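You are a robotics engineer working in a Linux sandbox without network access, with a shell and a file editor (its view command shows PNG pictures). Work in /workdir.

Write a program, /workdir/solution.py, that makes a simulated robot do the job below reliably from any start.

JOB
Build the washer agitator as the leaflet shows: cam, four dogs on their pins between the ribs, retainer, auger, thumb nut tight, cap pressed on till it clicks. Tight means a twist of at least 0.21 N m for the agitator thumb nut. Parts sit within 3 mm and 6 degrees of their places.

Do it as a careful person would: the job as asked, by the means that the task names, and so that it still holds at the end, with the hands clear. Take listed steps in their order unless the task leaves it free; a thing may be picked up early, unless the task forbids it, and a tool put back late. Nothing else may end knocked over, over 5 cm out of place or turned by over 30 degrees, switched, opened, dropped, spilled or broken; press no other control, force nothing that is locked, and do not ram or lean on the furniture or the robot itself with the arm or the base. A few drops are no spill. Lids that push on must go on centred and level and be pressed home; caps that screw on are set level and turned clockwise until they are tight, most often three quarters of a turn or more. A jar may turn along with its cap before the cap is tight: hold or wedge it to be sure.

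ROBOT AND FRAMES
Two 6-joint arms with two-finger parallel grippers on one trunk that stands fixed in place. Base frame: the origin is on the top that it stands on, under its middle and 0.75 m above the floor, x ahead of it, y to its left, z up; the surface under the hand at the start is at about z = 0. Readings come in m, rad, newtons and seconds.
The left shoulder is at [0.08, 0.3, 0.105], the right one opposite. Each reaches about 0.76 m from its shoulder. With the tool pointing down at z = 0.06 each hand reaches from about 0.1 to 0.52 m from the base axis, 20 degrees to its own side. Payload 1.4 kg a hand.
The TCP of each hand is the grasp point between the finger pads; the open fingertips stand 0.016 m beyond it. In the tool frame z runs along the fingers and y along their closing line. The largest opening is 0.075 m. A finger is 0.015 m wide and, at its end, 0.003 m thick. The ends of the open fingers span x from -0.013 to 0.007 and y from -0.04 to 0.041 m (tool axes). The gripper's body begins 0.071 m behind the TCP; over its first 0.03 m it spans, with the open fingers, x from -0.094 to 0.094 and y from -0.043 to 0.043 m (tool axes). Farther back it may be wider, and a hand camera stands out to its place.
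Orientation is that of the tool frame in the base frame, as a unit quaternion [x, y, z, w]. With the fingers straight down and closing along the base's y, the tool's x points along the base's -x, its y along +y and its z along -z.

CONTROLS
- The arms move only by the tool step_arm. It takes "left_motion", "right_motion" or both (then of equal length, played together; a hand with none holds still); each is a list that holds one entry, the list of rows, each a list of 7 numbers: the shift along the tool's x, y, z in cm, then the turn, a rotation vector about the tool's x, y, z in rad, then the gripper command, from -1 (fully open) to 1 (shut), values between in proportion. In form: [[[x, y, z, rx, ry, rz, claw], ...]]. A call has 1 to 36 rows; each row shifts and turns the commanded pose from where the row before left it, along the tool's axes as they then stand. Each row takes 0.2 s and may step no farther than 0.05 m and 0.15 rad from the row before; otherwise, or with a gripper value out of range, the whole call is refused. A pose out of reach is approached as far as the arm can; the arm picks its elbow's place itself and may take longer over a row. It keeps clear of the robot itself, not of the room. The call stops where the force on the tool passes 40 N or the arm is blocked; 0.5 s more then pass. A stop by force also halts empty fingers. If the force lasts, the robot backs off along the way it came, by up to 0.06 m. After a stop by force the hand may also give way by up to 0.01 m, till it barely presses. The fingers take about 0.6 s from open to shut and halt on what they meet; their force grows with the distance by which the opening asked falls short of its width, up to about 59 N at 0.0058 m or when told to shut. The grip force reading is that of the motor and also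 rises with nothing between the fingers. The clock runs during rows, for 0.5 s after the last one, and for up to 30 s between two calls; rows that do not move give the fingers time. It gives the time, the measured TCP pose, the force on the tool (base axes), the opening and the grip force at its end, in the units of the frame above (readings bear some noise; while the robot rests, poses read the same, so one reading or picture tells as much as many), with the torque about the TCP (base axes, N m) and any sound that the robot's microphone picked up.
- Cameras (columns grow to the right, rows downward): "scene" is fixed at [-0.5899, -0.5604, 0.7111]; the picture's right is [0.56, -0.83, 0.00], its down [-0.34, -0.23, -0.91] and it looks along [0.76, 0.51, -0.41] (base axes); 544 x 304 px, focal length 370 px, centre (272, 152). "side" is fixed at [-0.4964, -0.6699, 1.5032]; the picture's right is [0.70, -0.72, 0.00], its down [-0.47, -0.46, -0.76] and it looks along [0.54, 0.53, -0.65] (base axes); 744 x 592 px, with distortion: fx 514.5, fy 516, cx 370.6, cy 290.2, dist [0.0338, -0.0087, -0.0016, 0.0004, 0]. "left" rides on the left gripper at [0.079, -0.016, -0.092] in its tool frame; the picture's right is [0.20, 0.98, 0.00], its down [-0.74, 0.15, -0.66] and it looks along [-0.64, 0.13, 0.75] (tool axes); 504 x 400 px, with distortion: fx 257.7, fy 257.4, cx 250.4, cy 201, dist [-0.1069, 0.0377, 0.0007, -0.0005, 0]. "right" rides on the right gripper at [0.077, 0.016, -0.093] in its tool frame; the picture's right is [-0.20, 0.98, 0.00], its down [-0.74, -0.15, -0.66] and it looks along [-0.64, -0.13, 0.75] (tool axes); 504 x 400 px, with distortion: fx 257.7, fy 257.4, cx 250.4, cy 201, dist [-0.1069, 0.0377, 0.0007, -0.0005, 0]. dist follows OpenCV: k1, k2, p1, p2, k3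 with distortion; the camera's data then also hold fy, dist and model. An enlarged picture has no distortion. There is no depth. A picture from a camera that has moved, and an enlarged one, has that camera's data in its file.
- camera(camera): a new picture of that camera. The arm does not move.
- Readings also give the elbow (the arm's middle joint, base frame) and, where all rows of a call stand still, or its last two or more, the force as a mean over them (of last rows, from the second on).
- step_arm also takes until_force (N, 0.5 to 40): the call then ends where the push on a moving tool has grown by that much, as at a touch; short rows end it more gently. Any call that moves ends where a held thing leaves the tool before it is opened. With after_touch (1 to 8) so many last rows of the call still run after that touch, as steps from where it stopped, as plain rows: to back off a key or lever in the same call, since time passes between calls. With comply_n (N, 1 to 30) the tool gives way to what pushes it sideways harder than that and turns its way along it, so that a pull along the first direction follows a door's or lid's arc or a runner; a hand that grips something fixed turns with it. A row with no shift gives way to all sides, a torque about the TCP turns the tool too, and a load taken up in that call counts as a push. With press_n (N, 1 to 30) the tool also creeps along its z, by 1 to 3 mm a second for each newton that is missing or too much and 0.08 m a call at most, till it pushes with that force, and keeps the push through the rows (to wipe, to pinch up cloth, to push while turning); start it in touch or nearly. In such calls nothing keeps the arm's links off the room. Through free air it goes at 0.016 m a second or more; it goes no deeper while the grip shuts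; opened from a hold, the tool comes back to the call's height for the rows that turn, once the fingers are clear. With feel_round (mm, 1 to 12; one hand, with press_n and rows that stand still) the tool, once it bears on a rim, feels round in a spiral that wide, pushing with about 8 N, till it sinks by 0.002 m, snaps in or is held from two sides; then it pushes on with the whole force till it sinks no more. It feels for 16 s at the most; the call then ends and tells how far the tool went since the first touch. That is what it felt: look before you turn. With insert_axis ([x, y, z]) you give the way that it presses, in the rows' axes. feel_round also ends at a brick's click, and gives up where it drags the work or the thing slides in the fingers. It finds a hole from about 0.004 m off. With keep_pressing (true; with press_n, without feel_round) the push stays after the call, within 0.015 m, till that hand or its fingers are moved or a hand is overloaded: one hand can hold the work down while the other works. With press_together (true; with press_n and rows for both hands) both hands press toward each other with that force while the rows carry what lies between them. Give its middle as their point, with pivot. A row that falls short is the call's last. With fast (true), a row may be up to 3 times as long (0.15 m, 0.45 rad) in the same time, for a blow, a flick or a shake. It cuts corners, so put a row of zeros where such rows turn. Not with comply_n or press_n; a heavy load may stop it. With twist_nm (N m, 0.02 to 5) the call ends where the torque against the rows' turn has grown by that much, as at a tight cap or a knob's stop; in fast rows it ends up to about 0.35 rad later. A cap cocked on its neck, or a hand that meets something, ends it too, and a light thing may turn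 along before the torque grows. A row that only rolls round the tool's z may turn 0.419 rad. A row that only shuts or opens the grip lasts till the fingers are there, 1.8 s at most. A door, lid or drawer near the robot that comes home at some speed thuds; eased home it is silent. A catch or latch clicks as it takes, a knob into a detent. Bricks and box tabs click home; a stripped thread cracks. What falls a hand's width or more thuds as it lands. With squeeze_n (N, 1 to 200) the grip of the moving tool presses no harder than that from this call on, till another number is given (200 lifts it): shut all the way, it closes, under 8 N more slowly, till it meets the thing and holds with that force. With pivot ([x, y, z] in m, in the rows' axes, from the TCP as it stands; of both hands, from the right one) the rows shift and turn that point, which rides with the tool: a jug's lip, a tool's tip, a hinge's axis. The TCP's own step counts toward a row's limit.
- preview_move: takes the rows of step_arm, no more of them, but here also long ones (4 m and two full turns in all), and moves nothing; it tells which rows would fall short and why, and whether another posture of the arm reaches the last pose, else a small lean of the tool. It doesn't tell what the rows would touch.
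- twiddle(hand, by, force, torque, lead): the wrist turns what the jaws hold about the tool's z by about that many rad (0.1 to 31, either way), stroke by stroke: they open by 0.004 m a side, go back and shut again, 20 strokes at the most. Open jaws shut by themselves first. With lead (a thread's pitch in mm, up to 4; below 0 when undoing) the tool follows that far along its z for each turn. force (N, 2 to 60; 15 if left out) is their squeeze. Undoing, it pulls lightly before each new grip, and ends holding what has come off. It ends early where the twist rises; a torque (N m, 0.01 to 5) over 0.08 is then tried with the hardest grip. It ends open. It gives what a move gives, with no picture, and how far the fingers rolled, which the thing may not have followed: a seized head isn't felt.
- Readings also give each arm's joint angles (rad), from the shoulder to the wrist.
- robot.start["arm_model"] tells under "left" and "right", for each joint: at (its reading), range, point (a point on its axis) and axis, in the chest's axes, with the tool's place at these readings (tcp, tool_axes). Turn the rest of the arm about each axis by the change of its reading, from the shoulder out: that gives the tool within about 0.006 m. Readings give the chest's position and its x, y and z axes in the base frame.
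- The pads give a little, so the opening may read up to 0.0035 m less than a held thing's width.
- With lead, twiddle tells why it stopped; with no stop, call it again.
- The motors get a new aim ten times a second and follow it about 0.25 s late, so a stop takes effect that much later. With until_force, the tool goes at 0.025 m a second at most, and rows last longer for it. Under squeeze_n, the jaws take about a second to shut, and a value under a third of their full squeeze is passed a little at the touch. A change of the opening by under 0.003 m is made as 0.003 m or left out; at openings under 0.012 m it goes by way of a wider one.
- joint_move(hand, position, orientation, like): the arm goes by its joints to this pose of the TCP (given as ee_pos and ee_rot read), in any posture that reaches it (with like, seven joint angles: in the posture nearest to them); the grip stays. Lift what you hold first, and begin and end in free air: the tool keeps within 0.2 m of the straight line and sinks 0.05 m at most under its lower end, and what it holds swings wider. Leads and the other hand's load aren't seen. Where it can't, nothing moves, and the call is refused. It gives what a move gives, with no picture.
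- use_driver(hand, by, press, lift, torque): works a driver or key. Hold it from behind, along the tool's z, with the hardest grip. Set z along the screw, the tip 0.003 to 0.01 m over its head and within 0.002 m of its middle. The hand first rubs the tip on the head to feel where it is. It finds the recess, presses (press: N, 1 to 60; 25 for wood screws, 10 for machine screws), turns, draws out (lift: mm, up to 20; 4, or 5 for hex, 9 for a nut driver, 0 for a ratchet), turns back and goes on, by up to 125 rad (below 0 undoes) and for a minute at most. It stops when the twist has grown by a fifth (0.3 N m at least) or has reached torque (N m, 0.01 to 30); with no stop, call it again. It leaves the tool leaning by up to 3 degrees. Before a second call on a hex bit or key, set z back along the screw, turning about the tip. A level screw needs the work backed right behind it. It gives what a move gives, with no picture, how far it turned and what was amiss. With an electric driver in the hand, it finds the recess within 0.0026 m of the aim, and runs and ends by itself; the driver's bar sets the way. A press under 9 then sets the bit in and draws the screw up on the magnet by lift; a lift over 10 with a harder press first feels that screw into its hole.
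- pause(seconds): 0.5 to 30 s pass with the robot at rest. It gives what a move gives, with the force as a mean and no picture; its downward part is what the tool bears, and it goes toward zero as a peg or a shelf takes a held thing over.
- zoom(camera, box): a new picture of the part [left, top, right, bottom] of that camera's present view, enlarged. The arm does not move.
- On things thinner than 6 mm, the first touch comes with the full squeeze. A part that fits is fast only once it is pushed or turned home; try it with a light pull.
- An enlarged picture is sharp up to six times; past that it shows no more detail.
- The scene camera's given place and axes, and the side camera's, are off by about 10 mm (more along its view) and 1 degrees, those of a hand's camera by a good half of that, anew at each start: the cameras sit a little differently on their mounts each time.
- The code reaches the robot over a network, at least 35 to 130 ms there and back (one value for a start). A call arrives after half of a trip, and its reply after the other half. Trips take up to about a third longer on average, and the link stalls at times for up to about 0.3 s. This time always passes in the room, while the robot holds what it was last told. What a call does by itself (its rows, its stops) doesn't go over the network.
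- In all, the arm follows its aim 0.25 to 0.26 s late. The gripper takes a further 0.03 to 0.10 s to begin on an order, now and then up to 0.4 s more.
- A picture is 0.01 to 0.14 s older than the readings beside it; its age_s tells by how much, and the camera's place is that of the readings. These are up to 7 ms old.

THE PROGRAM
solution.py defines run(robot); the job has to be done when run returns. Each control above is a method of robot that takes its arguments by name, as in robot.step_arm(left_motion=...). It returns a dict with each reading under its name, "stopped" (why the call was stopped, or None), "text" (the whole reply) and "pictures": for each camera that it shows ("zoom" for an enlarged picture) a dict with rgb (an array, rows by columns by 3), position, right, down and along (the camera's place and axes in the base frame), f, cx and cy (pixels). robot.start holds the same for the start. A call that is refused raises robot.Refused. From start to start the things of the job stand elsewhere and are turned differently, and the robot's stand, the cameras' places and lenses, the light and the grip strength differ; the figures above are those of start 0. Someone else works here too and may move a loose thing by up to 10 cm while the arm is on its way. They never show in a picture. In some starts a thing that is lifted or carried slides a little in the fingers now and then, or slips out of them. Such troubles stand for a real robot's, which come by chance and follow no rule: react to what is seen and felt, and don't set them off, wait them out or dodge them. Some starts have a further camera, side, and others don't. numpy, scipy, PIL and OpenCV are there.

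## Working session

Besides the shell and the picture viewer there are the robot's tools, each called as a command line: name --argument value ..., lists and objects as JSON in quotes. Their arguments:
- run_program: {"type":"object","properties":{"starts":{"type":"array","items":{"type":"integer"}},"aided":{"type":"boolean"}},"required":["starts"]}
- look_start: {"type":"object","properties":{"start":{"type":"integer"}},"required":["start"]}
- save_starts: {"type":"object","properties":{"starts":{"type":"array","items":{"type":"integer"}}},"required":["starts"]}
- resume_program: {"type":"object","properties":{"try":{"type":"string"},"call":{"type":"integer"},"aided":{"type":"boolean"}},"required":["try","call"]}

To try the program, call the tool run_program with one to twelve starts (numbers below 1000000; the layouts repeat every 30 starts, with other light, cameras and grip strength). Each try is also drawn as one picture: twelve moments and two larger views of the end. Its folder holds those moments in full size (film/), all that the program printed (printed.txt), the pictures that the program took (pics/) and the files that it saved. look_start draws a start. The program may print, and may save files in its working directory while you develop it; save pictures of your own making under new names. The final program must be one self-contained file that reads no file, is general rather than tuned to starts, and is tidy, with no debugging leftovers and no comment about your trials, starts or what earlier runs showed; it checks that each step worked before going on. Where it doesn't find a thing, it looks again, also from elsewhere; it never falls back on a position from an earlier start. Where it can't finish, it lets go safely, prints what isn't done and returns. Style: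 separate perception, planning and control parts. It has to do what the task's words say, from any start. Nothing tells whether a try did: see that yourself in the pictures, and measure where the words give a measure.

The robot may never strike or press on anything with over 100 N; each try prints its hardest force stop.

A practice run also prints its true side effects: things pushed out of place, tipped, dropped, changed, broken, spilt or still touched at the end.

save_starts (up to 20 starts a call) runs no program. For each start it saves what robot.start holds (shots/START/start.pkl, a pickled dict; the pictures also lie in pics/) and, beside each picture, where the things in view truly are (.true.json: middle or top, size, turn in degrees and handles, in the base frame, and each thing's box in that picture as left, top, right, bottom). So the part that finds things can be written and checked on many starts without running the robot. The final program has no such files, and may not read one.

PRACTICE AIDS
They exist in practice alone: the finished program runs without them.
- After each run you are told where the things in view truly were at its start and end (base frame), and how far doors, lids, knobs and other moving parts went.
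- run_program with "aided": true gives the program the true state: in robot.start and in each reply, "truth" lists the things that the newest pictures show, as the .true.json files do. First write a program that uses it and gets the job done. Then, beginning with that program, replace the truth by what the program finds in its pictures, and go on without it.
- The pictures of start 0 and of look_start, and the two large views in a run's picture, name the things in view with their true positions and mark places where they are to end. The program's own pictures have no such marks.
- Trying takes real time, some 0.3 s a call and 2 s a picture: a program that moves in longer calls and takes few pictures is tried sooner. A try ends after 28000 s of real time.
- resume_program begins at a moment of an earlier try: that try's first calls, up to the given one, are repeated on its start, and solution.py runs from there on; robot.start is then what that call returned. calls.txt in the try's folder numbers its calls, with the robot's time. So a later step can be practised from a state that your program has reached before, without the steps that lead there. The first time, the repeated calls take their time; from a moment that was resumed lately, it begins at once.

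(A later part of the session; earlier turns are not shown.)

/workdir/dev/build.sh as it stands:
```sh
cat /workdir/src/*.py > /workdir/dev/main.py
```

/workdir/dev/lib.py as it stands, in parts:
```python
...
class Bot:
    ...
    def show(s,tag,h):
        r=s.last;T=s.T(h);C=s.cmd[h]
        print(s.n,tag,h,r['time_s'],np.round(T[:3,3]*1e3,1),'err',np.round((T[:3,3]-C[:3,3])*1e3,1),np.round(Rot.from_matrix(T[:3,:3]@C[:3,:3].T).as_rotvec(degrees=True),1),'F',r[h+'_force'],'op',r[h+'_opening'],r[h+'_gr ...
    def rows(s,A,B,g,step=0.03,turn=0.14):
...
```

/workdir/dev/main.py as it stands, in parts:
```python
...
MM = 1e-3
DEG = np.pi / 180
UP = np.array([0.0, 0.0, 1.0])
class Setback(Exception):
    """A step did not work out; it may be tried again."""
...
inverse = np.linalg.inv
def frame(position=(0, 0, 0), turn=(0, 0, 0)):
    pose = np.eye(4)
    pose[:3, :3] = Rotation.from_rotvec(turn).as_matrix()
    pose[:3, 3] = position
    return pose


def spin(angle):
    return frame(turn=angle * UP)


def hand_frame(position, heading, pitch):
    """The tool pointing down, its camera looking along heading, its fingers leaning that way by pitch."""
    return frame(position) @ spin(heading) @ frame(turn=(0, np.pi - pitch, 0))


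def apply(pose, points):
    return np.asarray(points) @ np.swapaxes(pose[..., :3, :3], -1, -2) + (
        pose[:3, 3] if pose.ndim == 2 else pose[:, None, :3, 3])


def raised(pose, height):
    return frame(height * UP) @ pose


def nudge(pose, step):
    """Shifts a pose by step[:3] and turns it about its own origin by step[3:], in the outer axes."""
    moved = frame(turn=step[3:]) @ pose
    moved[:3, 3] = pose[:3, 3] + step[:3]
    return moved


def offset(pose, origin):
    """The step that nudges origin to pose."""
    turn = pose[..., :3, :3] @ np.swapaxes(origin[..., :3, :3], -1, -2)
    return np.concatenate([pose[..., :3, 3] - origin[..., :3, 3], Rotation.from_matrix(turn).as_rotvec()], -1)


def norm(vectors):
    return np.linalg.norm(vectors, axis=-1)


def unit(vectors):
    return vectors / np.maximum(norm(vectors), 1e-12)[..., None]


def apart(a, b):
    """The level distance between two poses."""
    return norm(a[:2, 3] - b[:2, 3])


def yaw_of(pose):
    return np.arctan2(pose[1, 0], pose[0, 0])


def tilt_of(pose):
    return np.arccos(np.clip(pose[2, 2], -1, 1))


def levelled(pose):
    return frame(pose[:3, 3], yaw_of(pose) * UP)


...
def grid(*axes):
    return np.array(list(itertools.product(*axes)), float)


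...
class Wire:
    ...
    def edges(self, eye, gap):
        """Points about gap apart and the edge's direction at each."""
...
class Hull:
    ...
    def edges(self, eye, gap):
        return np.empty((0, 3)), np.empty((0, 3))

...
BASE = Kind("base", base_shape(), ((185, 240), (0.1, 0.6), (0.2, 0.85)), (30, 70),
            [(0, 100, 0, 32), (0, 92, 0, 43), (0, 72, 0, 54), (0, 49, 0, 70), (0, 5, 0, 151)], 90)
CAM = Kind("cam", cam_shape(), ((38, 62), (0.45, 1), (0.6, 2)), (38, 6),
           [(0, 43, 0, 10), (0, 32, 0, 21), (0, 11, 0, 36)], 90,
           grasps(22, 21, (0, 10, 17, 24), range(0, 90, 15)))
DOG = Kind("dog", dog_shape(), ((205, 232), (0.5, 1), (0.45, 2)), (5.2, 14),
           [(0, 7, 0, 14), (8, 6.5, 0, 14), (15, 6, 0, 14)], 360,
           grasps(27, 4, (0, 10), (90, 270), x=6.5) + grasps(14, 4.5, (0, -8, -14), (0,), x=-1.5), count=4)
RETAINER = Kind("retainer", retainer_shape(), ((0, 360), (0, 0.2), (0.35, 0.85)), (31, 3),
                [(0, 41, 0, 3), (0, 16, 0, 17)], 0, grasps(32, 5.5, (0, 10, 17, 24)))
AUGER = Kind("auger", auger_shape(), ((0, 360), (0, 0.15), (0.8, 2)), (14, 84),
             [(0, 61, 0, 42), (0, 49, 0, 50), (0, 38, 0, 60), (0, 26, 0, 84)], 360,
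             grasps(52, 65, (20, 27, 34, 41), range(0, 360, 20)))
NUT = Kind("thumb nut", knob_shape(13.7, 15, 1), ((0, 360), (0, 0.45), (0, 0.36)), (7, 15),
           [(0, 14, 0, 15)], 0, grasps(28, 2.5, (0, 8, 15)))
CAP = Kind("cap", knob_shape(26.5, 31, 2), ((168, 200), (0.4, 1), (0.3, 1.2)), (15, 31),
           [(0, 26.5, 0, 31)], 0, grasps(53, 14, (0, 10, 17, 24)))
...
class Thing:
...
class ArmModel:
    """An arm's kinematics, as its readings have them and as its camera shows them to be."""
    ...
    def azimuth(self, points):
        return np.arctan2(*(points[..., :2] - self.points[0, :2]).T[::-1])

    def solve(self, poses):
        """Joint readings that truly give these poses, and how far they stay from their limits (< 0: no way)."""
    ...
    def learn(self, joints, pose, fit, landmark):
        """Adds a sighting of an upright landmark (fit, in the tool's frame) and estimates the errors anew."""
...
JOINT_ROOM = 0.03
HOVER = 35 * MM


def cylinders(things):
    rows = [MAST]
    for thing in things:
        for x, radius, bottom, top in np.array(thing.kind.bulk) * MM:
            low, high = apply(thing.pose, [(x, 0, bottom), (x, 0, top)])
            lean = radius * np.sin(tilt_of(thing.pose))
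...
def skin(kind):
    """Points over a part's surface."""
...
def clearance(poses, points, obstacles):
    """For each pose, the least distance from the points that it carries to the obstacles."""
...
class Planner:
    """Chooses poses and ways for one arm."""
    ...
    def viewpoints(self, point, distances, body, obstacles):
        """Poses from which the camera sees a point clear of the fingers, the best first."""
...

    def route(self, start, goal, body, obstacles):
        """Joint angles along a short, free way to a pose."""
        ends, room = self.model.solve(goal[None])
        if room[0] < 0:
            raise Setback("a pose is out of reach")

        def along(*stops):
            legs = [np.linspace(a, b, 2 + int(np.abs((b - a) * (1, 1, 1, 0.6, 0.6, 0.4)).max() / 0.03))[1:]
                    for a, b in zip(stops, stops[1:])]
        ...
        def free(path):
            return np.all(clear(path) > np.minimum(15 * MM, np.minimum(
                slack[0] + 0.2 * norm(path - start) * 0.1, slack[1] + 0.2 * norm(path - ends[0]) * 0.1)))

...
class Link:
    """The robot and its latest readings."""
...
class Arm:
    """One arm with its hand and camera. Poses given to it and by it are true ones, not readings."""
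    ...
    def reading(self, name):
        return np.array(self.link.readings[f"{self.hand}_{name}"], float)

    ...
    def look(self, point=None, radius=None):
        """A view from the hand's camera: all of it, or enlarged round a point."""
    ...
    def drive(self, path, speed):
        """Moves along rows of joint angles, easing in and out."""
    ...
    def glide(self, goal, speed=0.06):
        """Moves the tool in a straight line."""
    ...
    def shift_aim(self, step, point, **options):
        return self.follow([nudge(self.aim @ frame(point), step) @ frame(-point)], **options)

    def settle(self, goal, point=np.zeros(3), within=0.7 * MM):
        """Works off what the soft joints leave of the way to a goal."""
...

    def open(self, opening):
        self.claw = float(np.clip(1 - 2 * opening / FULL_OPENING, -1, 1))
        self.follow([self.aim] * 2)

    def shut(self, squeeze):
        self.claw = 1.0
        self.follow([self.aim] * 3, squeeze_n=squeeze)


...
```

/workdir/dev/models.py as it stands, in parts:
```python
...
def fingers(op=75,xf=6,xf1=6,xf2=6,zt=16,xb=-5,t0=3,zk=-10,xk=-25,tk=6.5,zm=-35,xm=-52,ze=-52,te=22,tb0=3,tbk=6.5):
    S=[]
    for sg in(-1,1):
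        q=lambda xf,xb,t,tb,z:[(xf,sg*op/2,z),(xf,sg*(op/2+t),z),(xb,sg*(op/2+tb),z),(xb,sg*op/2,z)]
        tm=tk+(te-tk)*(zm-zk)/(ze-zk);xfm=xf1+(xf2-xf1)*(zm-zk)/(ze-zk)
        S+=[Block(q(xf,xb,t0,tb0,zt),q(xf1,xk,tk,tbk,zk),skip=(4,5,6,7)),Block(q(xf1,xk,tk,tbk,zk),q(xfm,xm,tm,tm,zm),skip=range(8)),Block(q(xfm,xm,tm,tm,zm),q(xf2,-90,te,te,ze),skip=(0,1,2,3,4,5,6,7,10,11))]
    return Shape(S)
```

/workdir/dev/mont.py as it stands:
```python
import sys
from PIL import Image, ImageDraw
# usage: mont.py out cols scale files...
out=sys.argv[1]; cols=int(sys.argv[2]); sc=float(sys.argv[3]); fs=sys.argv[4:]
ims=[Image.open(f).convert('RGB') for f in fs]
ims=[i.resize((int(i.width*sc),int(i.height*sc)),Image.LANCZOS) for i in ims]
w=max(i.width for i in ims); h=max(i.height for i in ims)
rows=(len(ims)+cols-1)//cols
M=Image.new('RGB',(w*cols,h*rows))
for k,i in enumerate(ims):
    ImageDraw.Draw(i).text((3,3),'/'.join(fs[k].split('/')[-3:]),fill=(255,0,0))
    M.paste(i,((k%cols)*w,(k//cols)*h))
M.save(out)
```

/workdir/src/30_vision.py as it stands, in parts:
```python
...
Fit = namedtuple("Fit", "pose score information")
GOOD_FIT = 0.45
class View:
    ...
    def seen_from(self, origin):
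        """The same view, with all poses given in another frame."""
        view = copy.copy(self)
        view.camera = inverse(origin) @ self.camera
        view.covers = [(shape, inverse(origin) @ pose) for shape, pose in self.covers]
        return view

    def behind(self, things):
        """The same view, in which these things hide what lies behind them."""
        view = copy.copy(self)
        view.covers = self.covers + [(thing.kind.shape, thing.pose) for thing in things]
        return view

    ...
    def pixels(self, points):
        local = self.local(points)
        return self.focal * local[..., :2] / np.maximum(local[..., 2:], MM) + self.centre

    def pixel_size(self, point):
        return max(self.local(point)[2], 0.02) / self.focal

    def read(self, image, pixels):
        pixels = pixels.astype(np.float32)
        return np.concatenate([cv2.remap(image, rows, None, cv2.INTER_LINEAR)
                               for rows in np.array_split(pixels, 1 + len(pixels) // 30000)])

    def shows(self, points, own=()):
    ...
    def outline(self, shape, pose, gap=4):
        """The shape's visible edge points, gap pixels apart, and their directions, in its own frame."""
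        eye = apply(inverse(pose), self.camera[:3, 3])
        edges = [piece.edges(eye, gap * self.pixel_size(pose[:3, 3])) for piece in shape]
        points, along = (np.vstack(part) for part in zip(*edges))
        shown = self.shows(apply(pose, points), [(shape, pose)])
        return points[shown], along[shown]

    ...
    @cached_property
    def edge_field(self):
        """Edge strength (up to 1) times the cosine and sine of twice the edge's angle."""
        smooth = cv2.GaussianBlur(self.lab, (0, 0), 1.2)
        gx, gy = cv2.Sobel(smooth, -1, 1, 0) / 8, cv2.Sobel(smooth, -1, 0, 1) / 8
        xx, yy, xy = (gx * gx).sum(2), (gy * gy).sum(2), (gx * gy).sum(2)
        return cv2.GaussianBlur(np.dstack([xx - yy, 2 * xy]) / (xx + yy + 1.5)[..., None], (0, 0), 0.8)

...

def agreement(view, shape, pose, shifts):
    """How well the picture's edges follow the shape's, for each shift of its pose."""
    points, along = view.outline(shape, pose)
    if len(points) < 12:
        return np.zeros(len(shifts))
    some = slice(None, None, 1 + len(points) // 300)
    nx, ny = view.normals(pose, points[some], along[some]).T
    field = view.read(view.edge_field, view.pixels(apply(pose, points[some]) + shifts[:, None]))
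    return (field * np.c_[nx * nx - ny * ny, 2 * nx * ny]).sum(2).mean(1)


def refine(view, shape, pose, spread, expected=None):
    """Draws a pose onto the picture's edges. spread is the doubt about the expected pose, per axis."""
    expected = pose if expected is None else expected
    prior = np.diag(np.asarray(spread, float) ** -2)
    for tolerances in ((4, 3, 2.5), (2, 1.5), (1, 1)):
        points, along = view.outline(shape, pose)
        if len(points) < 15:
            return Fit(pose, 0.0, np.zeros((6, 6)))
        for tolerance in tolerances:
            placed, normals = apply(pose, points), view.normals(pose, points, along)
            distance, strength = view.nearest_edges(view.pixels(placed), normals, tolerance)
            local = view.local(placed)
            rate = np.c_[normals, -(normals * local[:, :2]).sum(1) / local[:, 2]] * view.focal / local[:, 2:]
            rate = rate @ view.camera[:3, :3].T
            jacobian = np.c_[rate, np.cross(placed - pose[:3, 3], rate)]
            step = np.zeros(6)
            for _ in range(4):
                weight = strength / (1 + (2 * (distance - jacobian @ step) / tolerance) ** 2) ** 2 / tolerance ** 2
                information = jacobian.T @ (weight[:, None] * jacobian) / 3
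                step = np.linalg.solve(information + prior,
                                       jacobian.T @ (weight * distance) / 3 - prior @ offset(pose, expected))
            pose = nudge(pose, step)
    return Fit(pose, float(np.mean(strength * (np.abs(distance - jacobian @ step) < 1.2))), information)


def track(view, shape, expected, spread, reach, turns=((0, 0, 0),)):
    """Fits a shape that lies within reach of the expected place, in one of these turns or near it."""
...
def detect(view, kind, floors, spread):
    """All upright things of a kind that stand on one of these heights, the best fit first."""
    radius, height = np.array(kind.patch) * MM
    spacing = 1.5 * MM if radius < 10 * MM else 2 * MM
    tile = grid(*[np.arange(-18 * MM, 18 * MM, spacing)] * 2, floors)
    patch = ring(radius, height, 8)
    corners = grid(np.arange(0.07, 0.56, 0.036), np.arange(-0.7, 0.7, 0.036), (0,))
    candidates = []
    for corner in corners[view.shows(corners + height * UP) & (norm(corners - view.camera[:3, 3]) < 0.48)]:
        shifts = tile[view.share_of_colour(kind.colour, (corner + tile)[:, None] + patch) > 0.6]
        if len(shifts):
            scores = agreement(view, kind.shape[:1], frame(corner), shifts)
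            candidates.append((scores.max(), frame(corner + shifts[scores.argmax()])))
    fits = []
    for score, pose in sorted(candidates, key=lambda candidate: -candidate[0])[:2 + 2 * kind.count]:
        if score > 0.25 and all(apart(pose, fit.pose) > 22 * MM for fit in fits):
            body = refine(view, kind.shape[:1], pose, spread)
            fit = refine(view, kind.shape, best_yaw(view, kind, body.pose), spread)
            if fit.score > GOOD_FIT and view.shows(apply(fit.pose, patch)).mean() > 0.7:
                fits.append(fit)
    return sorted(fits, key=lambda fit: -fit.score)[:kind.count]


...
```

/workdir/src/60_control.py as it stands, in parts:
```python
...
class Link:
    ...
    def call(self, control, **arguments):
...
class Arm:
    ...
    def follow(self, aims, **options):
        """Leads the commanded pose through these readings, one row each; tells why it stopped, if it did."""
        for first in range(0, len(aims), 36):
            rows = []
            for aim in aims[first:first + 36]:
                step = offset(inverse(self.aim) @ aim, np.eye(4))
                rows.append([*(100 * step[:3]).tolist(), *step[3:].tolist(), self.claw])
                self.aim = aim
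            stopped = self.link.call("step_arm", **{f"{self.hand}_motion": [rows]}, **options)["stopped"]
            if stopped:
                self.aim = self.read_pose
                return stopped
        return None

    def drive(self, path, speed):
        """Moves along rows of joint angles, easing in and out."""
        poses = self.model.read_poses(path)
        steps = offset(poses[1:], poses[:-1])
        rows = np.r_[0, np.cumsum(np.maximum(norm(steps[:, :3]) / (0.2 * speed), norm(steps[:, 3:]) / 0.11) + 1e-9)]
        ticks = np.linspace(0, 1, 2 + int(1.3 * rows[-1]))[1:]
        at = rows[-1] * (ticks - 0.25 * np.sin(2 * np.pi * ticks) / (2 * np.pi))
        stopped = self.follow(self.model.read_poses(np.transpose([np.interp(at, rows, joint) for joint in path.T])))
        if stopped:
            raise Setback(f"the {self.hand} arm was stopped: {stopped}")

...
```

View /workdir/tmp/a.png

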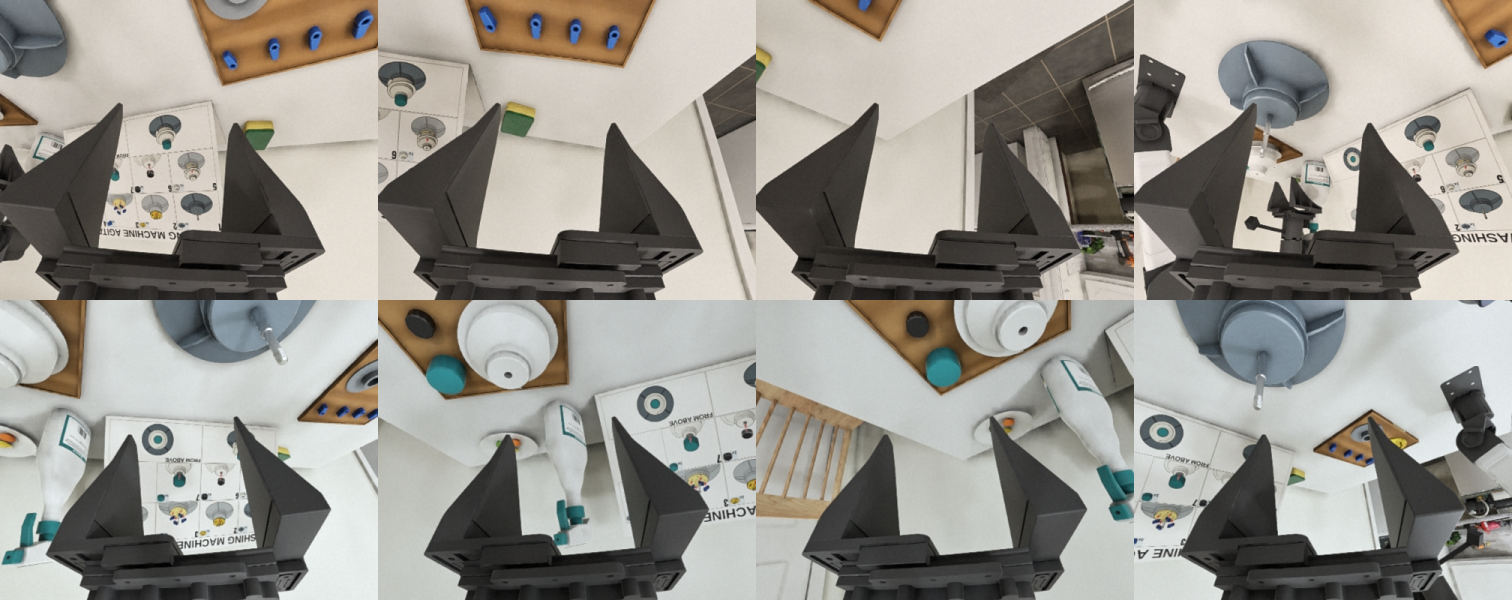

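```bash
cd /workdir/src
python - <<'E'
s=open('30_vision.py').read()
s=s.replace("""    for tolerances in ((4, 3, 2.5), (2, 1.5), (1, 1)):
""","""    wide = np.clip(min(spread[3:]) * shape_size(shape) / view.pixel_size(pose[:3, 3]), 4, 10)
    for tolerances in ((wide, 0.7 * wide, 0.5 * wide), (3, 2, 1.5), (1, 1)):
""").replace("""def agreement(view""",'''def shape_size(shape):
    return norm(shape[0].edges(UP, 5 * MM)[0]).max()


def agreement(view''')
s=s.replace("""    for corner in corners[view.shows(corners + height * UP) & (norm(corners - view.camera[:3, 3]) < 0.48)]:
""","""    for corner in corners[view.shows(corners + height * UP) & (unit(view.camera[:3, 3] - corners)[:, 2] > 0.55)]:
""")
open('30_vision.py','w').write(s)
s=open('50_planning.py').read()
s=s.replace("slack[0] + 0.2 * norm(path - start) * 0.1, slack[1] + 0.2 * norm(path - ends[0]) * 0.1","slack[0] + 0.02 * norm(path - start), slack[1] + 0.02 * norm(path - ends[0])")
s=s.replace('''    def route(self''','''    def transfer(self, thing, goals, lift, obstacles, grasps=None):
        """The grasp that best suits both taking a thing and having it at one of the goals (and lift over it).

        Gives the merit, the grasp, and the spin of the thing's own frame that goes with it.
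        """
        best = (-np.inf, None, None)
        turns = symmetries(thing.kind)
        for grasp in thing.kind.grasps if grasps is None else grasps:
            there = self.merit(goals @ grasp.tool, self.body(grasp.width + RELEASE), obstacles, lift).max()
            if there > -np.inf:
                here = self.merit(thing.pose @ turns @ grasp.tool, self.body(grasp.width + GAPE), obstacles, HOVER)
                merit = here.max() + there - norm(grasp.tool[:2, 2])
                best = max(best, (merit, grasp, turns[here.argmax()]), key=lambda option: option[0])
        return best

    def route(self''').replace('''HOVER = 35 * MM
''','''HOVER = 35 * MM
GAPE = 15 * MM  # how much wider than a part the fingers open to take it,
RELEASE = 8 * MM  # and to let it go


def symmetries(kind):
    return np.array([spin(angle * DEG) for angle in range(0, 360, kind.period or 15)])
''')
open('50_planning.py','w').write(s)
s=open('60_control.py').read()
s=s.replace('''    def open(self''','''    def lower(self, goal, point, stride):
        """Steps down the vertical through a goal till the hand is held up; gives its height over the goal."""
        heights = []
        while True:
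            miss = self.miss(goal, point)
            heights.append(-miss[2])
            print("   lower", miss * 1e3, "lag %.1f" % ((self.read_pose - self.aim)[2, 3] * 1e3), self.reading("force"))
            if heights[-1] < -4 * MM or len(heights) > 3 and heights[-4] - heights[-1] < 2.5 * MM:
                return heights[-1]
            step = miss * (0.5, 0.5, 0, 0.3, 0.3, 0.3) - np.r_[stride(heights[-1]) * UP, 0, 0, 0]
            if self.shift_aim(step, point):
                raise Setback(f"the {self.hand} arm was stopped")

    def open(self''')
open('60_control.py','w').write(s)
E
cat > 70_skills.py <<'E'
# ======================================================================================
# Skills of one arm
# ======================================================================================

BOARD = 8 * MM  # the height of the parts boards' floors
KINDS = [BASE, AUGER, CAM, RETAINER, CAP, DOG, NUT]  # in the order of their size
ROUGH = np.r_[[15 * MM] * 3, [4 * DEG] * 2, 10 * DEG]  # doubts about poses: before the arm is calibrated,
STANDING = np.r_[5 * MM, 5 * MM, 3 * MM, 0.6 * DEG, 0.6 * DEG, 10 * DEG]  # of a thing that stands upright,
HELD = np.r_[3 * MM, 1 * MM, 3 * MM, 2 * DEG, 5 * DEG, 5 * DEG]  # and of one in the fingers, in the tool's axes
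SQUEEZE = 25


def extent(kind):
    """The middle of a kind's shape and the radius of a ball round it."""
    points = skin(kind)
    middle = (points.min(0) + points.max(0)) / 2
    return middle, norm(points - middle).max()


class Worker:
    """Looks for things, takes them and puts them down with one arm. The list of things is shared."""

    def __init__(self, arm, things):
        self.arm, self.things = arm, things
        self.planner = Planner(arm.model, arm.mount)
        self.side = 1 if arm.hand == "left" else -1
        self.unfound = []  # kinds whose things may be anywhere

    # ---- getting about

    def others(self, *spared):
        return [thing for thing in self.things if thing not in spared]

    def obstacles(self, *spared):
        unknown = [(0, 0, 1, 0, skin(kind)[:, 2].max() + BOARD / 2) for kind in KINDS if self.missing(kind)]
        return np.vstack([cylinders(self.others(*spared)), *unknown])

    def body(self):
        return self.planner.body(self.arm.opening, self.arm.load)

    def travel(self, goal):
        path = self.planner.route(self.arm.joints, goal, self.body(), self.obstacles())
        self.arm.drive(path, 0.12 if self.arm.load else 0.18)

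    def park(self):
        self.travel(hand_frame((0.27, 0.36 * self.side, 0.2), 0, 14 * DEG))

    def go_to_see(self, point, distances):
        for pose in self.planner.viewpoints(point, distances, self.body(), self.obstacles())[:4]:
            try:
                return self.travel(pose)
            except Setback as setback:
                print(setback)
        raise Setback("no place to look from")

    # ---- looking

    def missing(self, kind):
        held = self.arm.load is not None and self.arm.load.kind is kind
        return kind.count - held - sum(thing.kind is kind for thing in self.things)

    def close_up(self, *things, border=8 * MM):
        """An enlarged view of some things."""
        balls = [(apply(thing.pose, extent(thing.kind)[0]), extent(thing.kind)[1]) for thing in things]
        middle = np.mean([centre for centre, _ in balls], 0)
        return self.arm.look(middle, max(norm(centre - middle) + radius for centre, radius in balls) + border)

    def sight(self, thing, view=None, spread=STANDING, reach=8 * MM):
        """Measures a thing anew where it is thought to be; gives the fit, or None if it is not there."""
        view = (view or self.close_up(thing, border=reach)).behind(self.others(thing))
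        turns = [angle * DEG * UP for angle in ((0, -8, 8) if thing.kind.period else (0,))]
        fit = track(view, thing.kind.shape, levelled(thing.pose), spread, reach, turns)
        if fit.score < GOOD_FIT:
            return None
        thing.pose = fit.pose
        return fit

    def search(self, kinds, near, spread=STANDING, floors=(0, BOARD)):
        """Looks over the table, starting near a place, till none of these kinds is missing."""
        places = grid((0.17, 0.28, 0.39), self.side * np.array((-0.05, 0.1, 0.25, 0.4, 0.55)), (0,))
        for place in [np.r_[near[:2], 0], *sorted(places, key=lambda place: norm(place[:2] - near[:2]))]:
            if not any(self.missing(kind) for kind in kinds):
                break
            try:
                self.go_to_see(place, (0.26, 0.3, 0.34, 0.38))
            except Setback:
                continue
            view = self.arm.look()
            for kind in filter(self.missing, kinds):
                for fit in detect(view.behind(self.things), kind, floors, spread):
                    thing = Thing(kind, fit.pose)
                    room = clearance(thing.pose[None], skin(kind), cylinders(self.things))[0]
                    if self.missing(kind) and room > -2 * MM and self.sight(thing, spread=spread, reach=6 * MM):
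                        self.things.append(thing)
        return [thing for thing in self.things if thing.kind in kinds]

    def calibrate(self, kind, near, floor):
        """Learns the errors of the joints from views of one thing in very different postures."""
        arm, postures, landmark = self.arm, [], None
        for _ in range(14):
            if landmark is None:
                found = self.search([kind], near, ROUGH, floor + np.arange(-20, 21, 8) * MM)
                if not found:
                    raise Setback(f"the {kind.name} was not found")
                landmark = found[0]
            elif len(postures) == 7:
                return
            else:
                middle, radius = extent(kind)
                poses = self.planner.viewpoints(apply(landmark.pose, middle), 0.14 + radius + np.array((0, 0.04, 0.08)),
                                                self.body(), self.obstacles())
                joints = arm.model.solve(poses)[0]
                novelty = norm((joints[:, None] - np.array(postures)) * (2, 1, 1, 2, 2, 0.7)).min(1)
                self.travel(poses[novelty.argmax()])
            fit = self.sight(landmark, spread=ROUGH, reach=25 * MM if len(postures) < 3 else 12 * MM)
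            if fit is None:
                near = landmark.pose[:3, 3]
                self.things.remove(landmark)
                landmark = None
                continue
            postures.append(arm.joints)
            axes = np.kron(np.eye(2), arm.tool[:3, :3])
            landmark.pose = frame((*fit.pose[:2, 3], floor), yaw_of(fit.pose) * UP)
            arm.model.learn(arm.joints, arm.read_pose,
                            Fit(inverse(arm.tool) @ fit.pose, fit.score, axes.T @ fit.information @ axes), landmark)
        raise Setback(f"the {arm.hand} arm could not be calibrated")

    # ---- taking and putting down

    def held(self):
        """The thing in the fingers, as it is posed in the room."""
        return Thing(self.arm.load.kind, self.arm.tool @ self.arm.load.pose)

    def sight_load(self, view=None):
        """Measures anew how the load sits in the fingers."""
        load = self.arm.load
        view = (view or self.close_up(self.held())).behind(self.things).seen_from(self.arm.tool)
        fit = track(view, load.kind.shape, load.pose, HELD, 6 * MM, [(0, angle * DEG, 0) for angle in (0, -8, 8)])
        if fit.score < GOOD_FIT:
            raise Setback(f"the {load.kind.name} is not in the fingers as it should be")
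        load.pose = fit.pose

    def take(self, thing, goals, lift, grasps=None):
        """Picks a thing up in such a way that it can be had at one of the goals and lift over it."""
        arm = self.arm
        for _ in range(3):
            _, grasp, turn = self.planner.transfer(thing, goals, lift, self.obstacles(thing), grasps)
            if grasp is None:
                raise Setback(f"no grasp suits the {thing.kind.name}")
            planned = thing.pose = thing.pose @ turn
            arm.open(grasp.width + GAPE)
            self.travel(raised(planned @ grasp.tool, HOVER))
            if not self.sight(thing, reach=12 * MM):
                self.things.remove(thing)
                raise Setback(f"the {thing.kind.name} is no longer where it was")
            if apart(thing.pose, planned) < 8 * MM:
                break
        goal = levelled(thing.pose) @ grasp.tool
        arm.glide(raised(goal, 15 * MM))
        arm.settle(raised(goal, 15 * MM), within=1.5 * MM)
        arm.glide(goal)
        arm.settle(goal, within=1 * MM)
        arm.shut(SQUEEZE)
        print("   shut", arm.opening, grasp.width, arm.reading("gripper_force"))
        self.things.remove(thing)
        arm.load = Thing(thing.kind, inverse(arm.tool) @ thing.pose)
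        arm.load.pose[1, 3] = inverse(grasp.tool)[1, 3]
        arm.glide(raised(arm.tool, HOVER))
        self.sight_load()

    def best_goal(self, goals, lift):
        """The one of these poses for the load that suits the hand best."""
        tools = goals @ inverse(self.arm.load.pose)
        merit = self.planner.merit(tools, self.planner.body(self.arm.opening + RELEASE), self.obstacles(), lift, least=0)
        if merit.max() == -np.inf:
            raise Setback(f"the {self.arm.load.kind.name} cannot be brought to its place as it is held")
        return goals[merit.argmax()]

    def let_go(self, rise):
        """Opens the fingers and rises; gives the thing that was held."""
        thing, arm = self.held(), self.arm
        arm.open(arm.opening + RELEASE)
        arm.load = None
        self.things.append(thing)
        arm.glide(raised(arm.tool, rise))
        return thing

    def put_down(self, goals):
        arm = self.arm
        goal = self.best_goal(goals, HOVER)
        self.travel(raised(goal, HOVER) @ inverse(arm.load.pose))
        self.sight_load()
        tool = goal @ inverse(arm.load.pose)
        arm.glide(raised(tool, 6 * MM))
        arm.lower(tool, arm.load.pose[:3, 3], lambda height: 2.5 * MM)
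        arm.glide(arm.tool)
        return self.let_go(HOVER)


E
cat > 80_job.py <<'E'
# ======================================================================================
# The job
# ======================================================================================

class Job:
    def __init__(self, robot):
        link = Link(robot)
        self.things = []
        self.left, self.right = (Worker(Arm(link, hand), self.things) for hand in ("left", "right"))

    def get_ready(self):
        for worker in (self.right, self.left):
            shoulder = worker.arm.model.points[0]
            place = shoulder + 0.24 * unit((worker.arm.tool[:3, 3] - shoulder) * (1, 1, 0))
            worker.arm.glide(hand_frame((*place[:2], 0.205), worker.arm.model.azimuth(place), 16 * DEG), 0.12)
        self.right.calibrate(BASE, np.array((0.25, -0.14)), 0)
        self.right.search([AUGER, CAP, NUT], np.array((0.32, -0.44)))
        self.right.park()
        self.left.calibrate(CAM, np.array((0.27, 0.28)), BOARD)
        self.left.search([RETAINER, DOG], np.array((0.33, 0.25)))
E
rm -f 70_job.py; sh ../dev/build.sh; cd ..
cat > dev/hooks.py <<'E'
"""dev-only instrumentation: logs fits, saves overlays and state"""
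import sys,pickle,time,os,traceback
import main
from main import *
np.set_printoptions(suppress=True,linewidth=200,precision=1)
N=[0];CALLS=[0];TRUTH={}
def name_of(shape):
    for k in KINDS:
        if shape[0] is k.shape[0]:return k.name
    return 'fingers'
def overlay(view,items):
    im=(np.clip(view.rgb,0,1)*255).astype(np.uint8).copy()
    for shape,pose,col in items:
        P,_=view.outline(shape,pose,6)
        for u in view.pixels(apply(pose,P)):cv2.circle(im,tuple(np.round(u*16).astype(int)),12,col,-1,cv2.LINE_AA,4)
    return im
def ps(T):return '(%.1f %.1f %.1f y%.1f t%.1f)'%(*T[:3,3]*1e3,yaw_of(T)/DEG,tilt_of(T)/DEG)
_track=main.track
def track_(view,shape,expected,*a,**k):
    t=time.time();f=_track(view,shape,expected,*a,**k);n=name_of(shape);N[0]+=1
    d=offset(f.pose,expected)
    print('  #%d c%d %s %.2f'%(N[0],CALLS[0],n,f.score),ps(f.pose),'d',d[:3]*1e3,d[3:]/DEG,'%.1fs'%(time.time()-t))
    os.makedirs('fits',exist_ok=True);im=overlay(view,[(shape,f.pose,(255,0,0))])
    cv2.putText(im,'%d %s %.2f'%(N[0],n,f.score),(4,16),0,.55,(255,0,255),2);cv2.imwrite('fits/%03d.jpg'%N[0],im[...,::-1])
    v=copy.copy(view);v.rgb=(view.rgb*255).round().astype(np.uint8);v.lab=None
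    for key in('edge_field','colours'):v.__dict__.pop(key,None)
    v.covers=[(name_of(s) if isinstance(s[0],Lathe) else s,p) for s,p in v.covers]
    pickle.dump((v,n,expected,a,k,f),open('fits/%03d.pkl'%N[0],'wb'))
    return f
main.track=track_
def load_fit(run,i):
    v,n,expected,a,k,f=pickle.load(open('%s/fits/%03d.pkl'%(run,i),'rb'));K={k.name:k for k in KINDS}
    v.rgb=v.rgb.astype(np.float32)/255;v.lab=cv2.cvtColor(v.rgb,cv2.COLOR_RGB2Lab)
    v.covers=[(K[s].shape if isinstance(s,str) else s,p) for s,p in v.covers]
    return v,K.get(n),expected,a,k,f
_call=Link.call
def call_(self,control,**k):
    CALLS[0]+=1;r=_call(self,control,**k)
    if r.get('stopped'):print('  c%d STOP'%CALLS[0],r['stopped'])
    for key in r:
        if 'sound' in key:print('  c%d SOUND'%CALLS[0],key,r[key])
    for t in r.get('truth',[]):TRUTH[t['name']]=t
    return r
Link.call=call_
def save(job,tag):
    A=[(w.arm.model.errors,w.arm.mount,w.arm.aim,w.arm.claw,w.arm.load and (w.arm.load.kind.name,w.arm.load.pose),w.arm.lens) for w in(job.left,job.right)]
    pickle.dump((A,[(t.kind.name,t.pose) for t in job.things],job.left.arm.link.robot.start if not hasattr(job,'start0') else job.start0,CALLS[0]),open('state_%s.pkl'%tag,'wb'));print('SAVED',tag,'at call',CALLS[0])
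def restore(robot,path):
    A,T,start,c=pickle.load(open(path,'rb'));K={k.name:k for k in KINDS};CALLS[0]=c
    job=Job.__new__(Job);link=Link(robot);job.things=[Thing(K[n],p) for n,p in T];W=[];job.start0=start
    for hand,(e,m,aim,claw,load,lens) in zip(('left','right'),A):
        a=Arm.__new__(Arm);a.link=link;a.hand=hand;a.model=ArmModel(start,hand);a.model.errors=e;a.mount=m;a.aim=aim;a.claw=claw;a.lens=lens
        a.load=load and Thing(K[load[0]],load[1]);W.append(Worker(a,job.things))
    job.left,job.right=W;return job
E
cat > solution.py <<'E'
import sys; sys.path.insert(0,'/workdir/dev')
from hooks import *
def run(robot):
    job=Job(robot);job.get_ready()
    for w in(job.left,job.right):print(w.arm.model.errors[:6]/DEG,w.arm.model.errors[6:]*1e3)
    for t in job.things:print(t.kind.name,ps(t.pose))
    save(job,'ready')
E
```

```text
(no output)
```

run_program --starts '[0]'

```text
start 0: the program crashed; ended at 57 s after 37 calls; force stops 0; side effects: none; picture: runs/011_start0/film.png
truly, at the start (base frame, m): agitator base middle [0.231, -0.101, 0.076], turned 102.0 degrees; agitator cam middle [0.269, 0.341, 0.026], turned -83.0 degrees; agitator dog middle [0.362, 0.372, 0.015], turned 7.0 degrees; agitator dog middle [0.369, 0.321, 0.015], turned 7.0 degrees; agitator dog middle [0.375, 0.269, 0.015], turned 7.0 degrees; agitator dog middle [0.382, 0.207, 0.015], turned -155.0 degrees; dog retainer middle [0.283, 0.225, 0.017], turned -83.0 degrees; agitator auger middle [0.341, -0.356, 0.05], turned -100.0 degrees; agitator thumb nut middle [0.294, -0.453, 0.016], turned 180.0 degrees; agitator cap middle [0.364, -0.474, 0.024], turned -100.0 degrees; dog parts board middle [0.32, 0.288, 0.006], turned -83.0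 degrees; spray bottle middle [0.544, -0.332, 0.135], turned 21.0 degrees; spray bottle trigger middle [0.51, -0.345, 0.225], turned to -0.0 degrees (shut 0.0, open 20.0); auger parts board middle [0.334, -0.395, 0.006], turned -100.0 degrees; dish sponge middle [0.619, 0.249, 0.016]; carrot top middle [0.605, -0.475, 0.012], turned -154.0 degrees
truly, at the end (base frame, m): agitator base middle [0.231, -0.101, 0.076], turned 102.0 degrees; agitator cam middle [0.269, 0.341, 0.026], turned -83.0 degrees; agitator dog middle [0.362, 0.372, 0.015], turned 7.0 degrees; agitator dog middle [0.369, 0.321, 0.015], turned 7.0 degrees; agitator dog middle [0.375, 0.269, 0.015], turned 7.0 degrees; agitator dog middle [0.382, 0.207, 0.015], turned -155.0 degrees; dog retainer middle [0.283, 0.225, 0.017], turned -83.0 degrees; agitator auger middle [0.341, -0.356, 0.05], turned -100.0 degrees; agitator thumb nut middle [0.294, -0.453, 0.016], turned 180.0 degrees; agitator cap middle [0.364, -0.474, 0.024], turned -100.0 degrees; dog parts board middle [0.32, 0.288, 0.006], turned -83.0 degrees; auger parts board middle [0.334, -0.395, 0.006], turned -100.0 degrees; spray bottle trigger middle [0.51, -0.345, 0.225], turned to -0.0 degrees (shut 0.0, open 20.0); spray bottle middle [0.544, -0.332, 0.135], turned 21.0 degrees; carrot top middle [0.605, -0.475, 0.012], turned -154.0 degrees; celery stub middle [0.603, -0.517, 0.012], turned -34.0 degrees
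truly, parts that move: spray bottle trigger turns from 0 (shut) to 20 (open) degrees: -0 at the start, -0 to -0 on the way, -0 at the end
-0.1] [-0.1 -0.   0. ] 0.1s
  #14 c29 cam 0.77 (264.9 333.9 3.7 y4.4 t3.7) d [ 0.3  0.5 -0.6] [-1.9  3.2  0.1] 0.3s
  #15 c30 cam 0.76 (265.0 333.9 3.7 y4.4 t3.6) d [0.1 0.  0. ] [-1.9  3.1  0. ] 1.8s
  #16 c32 cam 0.82 (279.0 347.6 8.2 y5.2 t1.9) d [-4.7  4.6  0.2] [ 1.8 -0.8  0.7] 1.7s
  #17 c34 cam 0.80 (275.6 345.9 7.9 y6.7 t0.9) d [-0.6  2.2 -0.1] [ 0.6  0.7 -0.1] 2.0s
  #18 c36 cam 0.84 (277.0 344.0 8.3 y7.2 t0.3) d [ 0.5 -0.8  0.3] [-0.2 -0.2  0. ] 0.5s
Traceback (most recent call last):
  File "/workdir/dev/main.py", line 771, in call
    reply = getattr(self.robot, control)(**arguments)
Refused: row 1 steps farther than a row can; nothing moved

The above exception was the direct cause of the following exception:

Traceback (most recent call last):
  File "solution.py", line 4, in run
    job=Job(robot);job.get_ready()
                   ~~~~~~~~~~~~~^^
  File "/workdir/dev/main.py", line 1113, in get_ready
    self.left.calibrate(CAM, np.array((0.27, 0.28)), BOARD)
    ~~~~~~~~~~~~~~~~~~~^^^^^^^^^^^^^^^^^^^^^^^^^^^^^^^^^^^^
  File "/workdir/dev/main.py", line 1009, in calibrate
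    self.travel(poses[novelty.argmax()])
    ~~~~~~~~~~~^^^^^^^^^^^^^^^^^^^^^^^^^
  File "/workdir/dev/main.py", line 938, in travel
    self.arm.drive(path, 0.12 if self.arm.load else 0.18)
    ~~~~~~~~~~~~~~^^^^^^^^^^^^^^^^^^^^^^^^^^^^^^^^^^^^^^^
  File "/workdir/dev/main.py", line 844, in drive
    stopped = self.follow(self.model.read_poses(np.transpose([np.interp(at, rows, joint) for joint in path.T])))
  File "/workdir/dev/main.py", line 831, in follow
    stopped = self.link.call("step_arm", **{f"{self.hand}_motion": [rows]}, **options)["stopped"]
              ~~~~~~~~~~~~~~^^^^^^^^^^^^^^^^^^^^^^^^^^^^^^^^^^^^^^^^^^^^^^^^^^^^^^^^^^
  File "/workdir/dev/hooks.py", line 38, in call_
    CALLS[0]+=1;r=_call(self,control,**k)
                  ~~~~~^^^^^^^^^^^^^^^^^^
  File "/workdir/dev/main.py", line 773, in call
    raise Setback(f"{control} was refused: {refusal}") from refusal
main.Setback: step_arm was refused: row 1 steps farther than a row can; nothing moved
```

```bash
cd /workdir; cat runs/011_start0/printed.txt | head -30; cat runs/011_start0/calls.txt | cut -c1-150 | tail -12; python dev/mont.py tmp/a.png 5 0.62 runs/011_start0/fits/0{03,04,05,06,07,08,09,10,11,12,13,14,16,17,18}.jpg
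```

```text
  #1 c1 fingers 0.94 (8.7 -7.3 4.1 y-0.3 t0.4) d [ 8.7 -7.3  4.1] [ 0.4  0.2 -0.3] 0.2s
  #2 c2 fingers 0.98 (-2.4 -4.2 5.3 y0.0 t0.2) d [-2.4 -4.2  5.3] [ 0.2 -0.1  0. ] 0.1s
  #3 c7 base 0.81 (236.3 -103.3 2.0 y14.3 t1.1) d [0.3 0.1 0.2] [-1.1 -0.3  0. ] 0.1s
  #4 c8 base 0.78 (236.3 -103.2 2.1 y14.3 t1.1) d [0.  0.  0.1] [-1.1 -0.3 -0. ] 0.4s
  #5 c10 base 0.83 (237.2 -95.6 -0.3 y13.5 t0.9) d [ 1.8 -0.2 -0.3] [ 0.5 -0.7 -0.4] 0.4s
  #6 c12 base 0.80 (236.0 -95.9 -0.0 y13.3 t0.2) d [ 0.1  0.6 -0. ] [0.2 0.  0.3] 0.3s
  #7 c14 base 0.80 (234.9 -97.5 0.8 y13.2 t0.5) d [-0.4 -0.6  0.8] [-0.2  0.4 -0.1] 0.2s
  #8 c16 base 0.80 (235.2 -97.6 -2.1 y12.7 t0.7) d [ 0.5 -0.4 -2.1] [-0.5  0.4 -0.3] 0.2s
  #9 c18 base 0.81 (236.3 -95.4 -0.8 y12.8 t0.5) d [-0.2 -0.4 -0.8] [0.1 0.5 0. ] 0.1s
  #10 c20 base 0.82 (236.7 -93.8 1.6 y12.8 t0.1) d [-0.   0.7  1.6] [ 0.   0.1 -0.1] 0.2s
  #11 c23 auger 0.70 (343.4 -354.0 2.9 y-92.9 t0.5) d [ 0.1 -0.1 -0.2] [-0.5  0.3 -8.7] 0.1s
  #12 c24 cap 0.52 (367.3 -470.4 3.3 y-0.1 t0.6) d [-2.5  2.3  3.1] [-0.5 -0.3 -0.1] 0.1s
  #13 c25 thumb nut 0.55 (296.5 -450.0 8.0 y0.0 t0.1) d [-0.2  0.3 -0.1] [-0.1 -0.   0. ] 0.1s
  #14 c29 cam 0.77 (264.9 333.9 3.7 y4.4 t3.7) d [ 0.3  0.5 -0.6] [-1.9  3.2  0.1] 0.3s
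  #15 c30 cam 0.76 (265.0 333.9 3.7 y4.4 t3.6) d [0.1 0.  0. ] [-1.9  3.1  0. ] 1.8s
  #16 c32 cam 0.82 (279.0 347.6 8.2 y5.2 t1.9) d [-4.7  4.6  0.2] [ 1.8 -0.8  0.7] 1.7s
  #17 c34 cam 0.80 (275.6 345.9 7.9 y6.7 t0.9) d [-0.6  2.2 -0.1] [ 0.6  0.7 -0.1] 2.0s
  #18 c36 cam 0.84 (277.0 344.0 8.3 y7.2 t0.3) d [ 0.5 -0.8  0.3] [-0.2 -0.2  0. ] 0.5s
Traceback (most recent call last):
  File "/workdir/dev/main.py", line 771, in call
    reply = getattr(self.robot, control)(**arguments)
Refused: row 1 steps farther than a row can; nothing moved

The above exception was the direct cause of the following exception:

25 32.8 s zoom
26 34.8 s step_arm
27 36.2 s step_arm
28 36.2 s camera
29 36.6 s zoom
30 37.0 s zoom
31 42.5 s step_arm
32 42.5 s zoom
33 51.6 s step_arm
34 51.6 s zoom
35 56.7 s step_arm
36 56.8 s zoom
```

View /workdir/tmp/a.png

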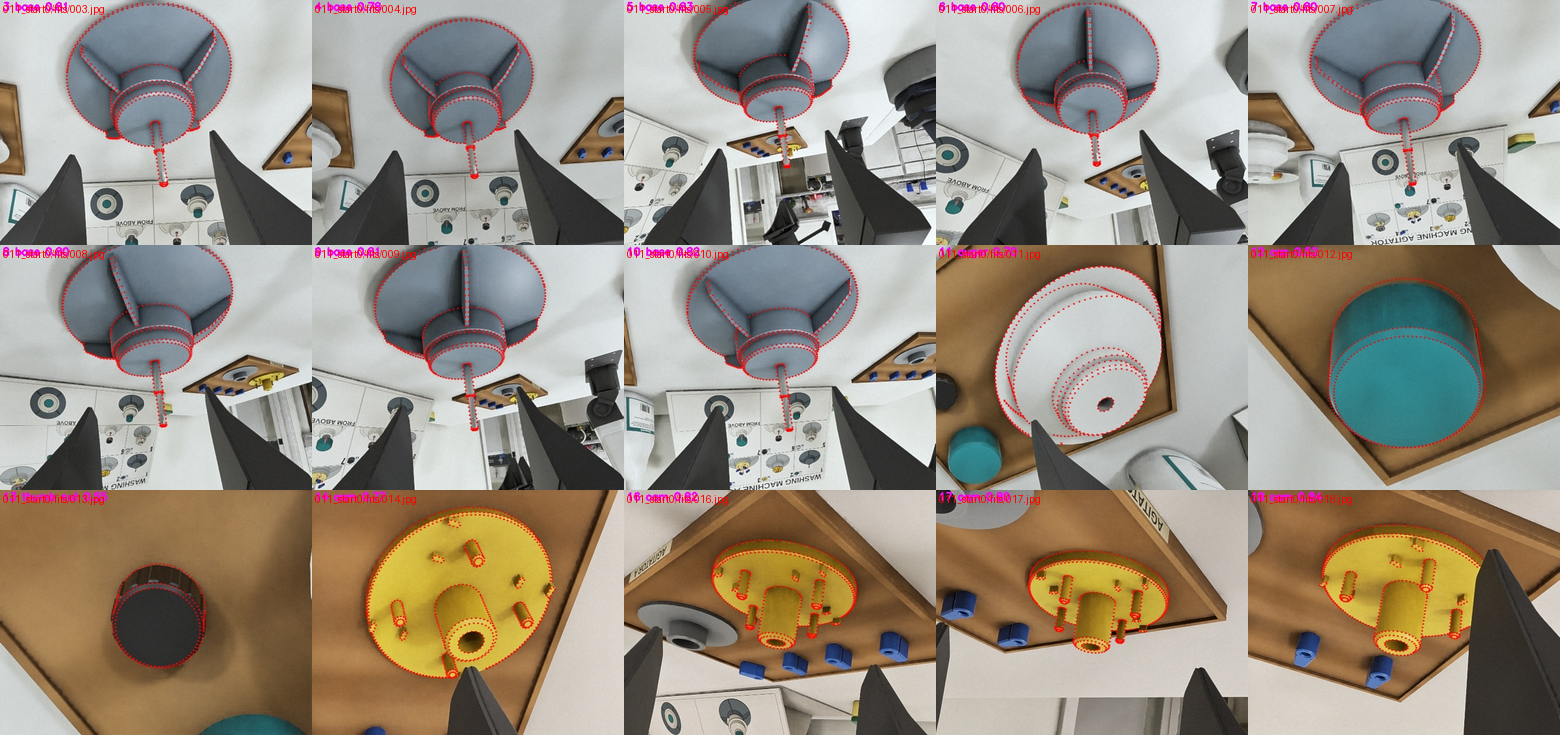

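```bash
cd /workdir
python - <<'E'
s=open('src/60_control.py').read()
old=s[s.index("        for first in range(0, len(aims), 36):"):s.index("    def drive(")]
new='''        stops = [self.aim]
        for aim in aims:
            start, step = stops[-1], offset(aim, stops[-1])
            count = 1 + int(max(norm(step[:3]) / 0.048, norm(step[3:]) / 0.145))
            stops += [nudge(start, step * (i + 1) / count) for i in range(count)]
        stops = np.array(stops)
        steps = offset(inverse(stops[:-1]) @ stops[1:], np.eye(4)) * (100, 100, 100, 1, 1, 1)
        rows = np.c_[steps, np.full(len(steps), self.claw)].tolist()
        for first in range(0, len(rows), 36):
            reply = self.link.call("step_arm", **{f"{self.hand}_motion": [rows[first:first + 36]]}, **options)
            if reply["stopped"]:
                self.aim = self.read_pose
                return reply["stopped"]
            self.aim = stops[min(first + 36, len(rows))]
        return None

'''
s=s.replace(old,new);open('src/60_control.py','w').write(s)
s=open('dev/hooks.py').read()
s=s.replace("def save(job","""_drive=Arm.drive
def drive_(self,path,speed):
    _drive(self,path,speed);d=offset(self.read_pose,self.aim)
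    if norm(d[:3])>.007 or norm(d[3:])>.03:print('  c%d SHORT'%CALLS[0],self.hand,d*1e3,self.joints/DEG,path[-1]/DEG,ps(self.aim))
Arm.drive=drive_
def save(job""").replace("    for key in r:\n","""    for line in r.get('text','').split('\\n'):
        if control=='step_arm' and not line.startswith(('left','right','time_s','chest','truth')):print('  c%d TEXT'%CALLS[0],line[:300])
    for key in r:\n""")
open('dev/hooks.py','w').write(s)
E
sh dev/build.sh
```

```text
(no output)
```

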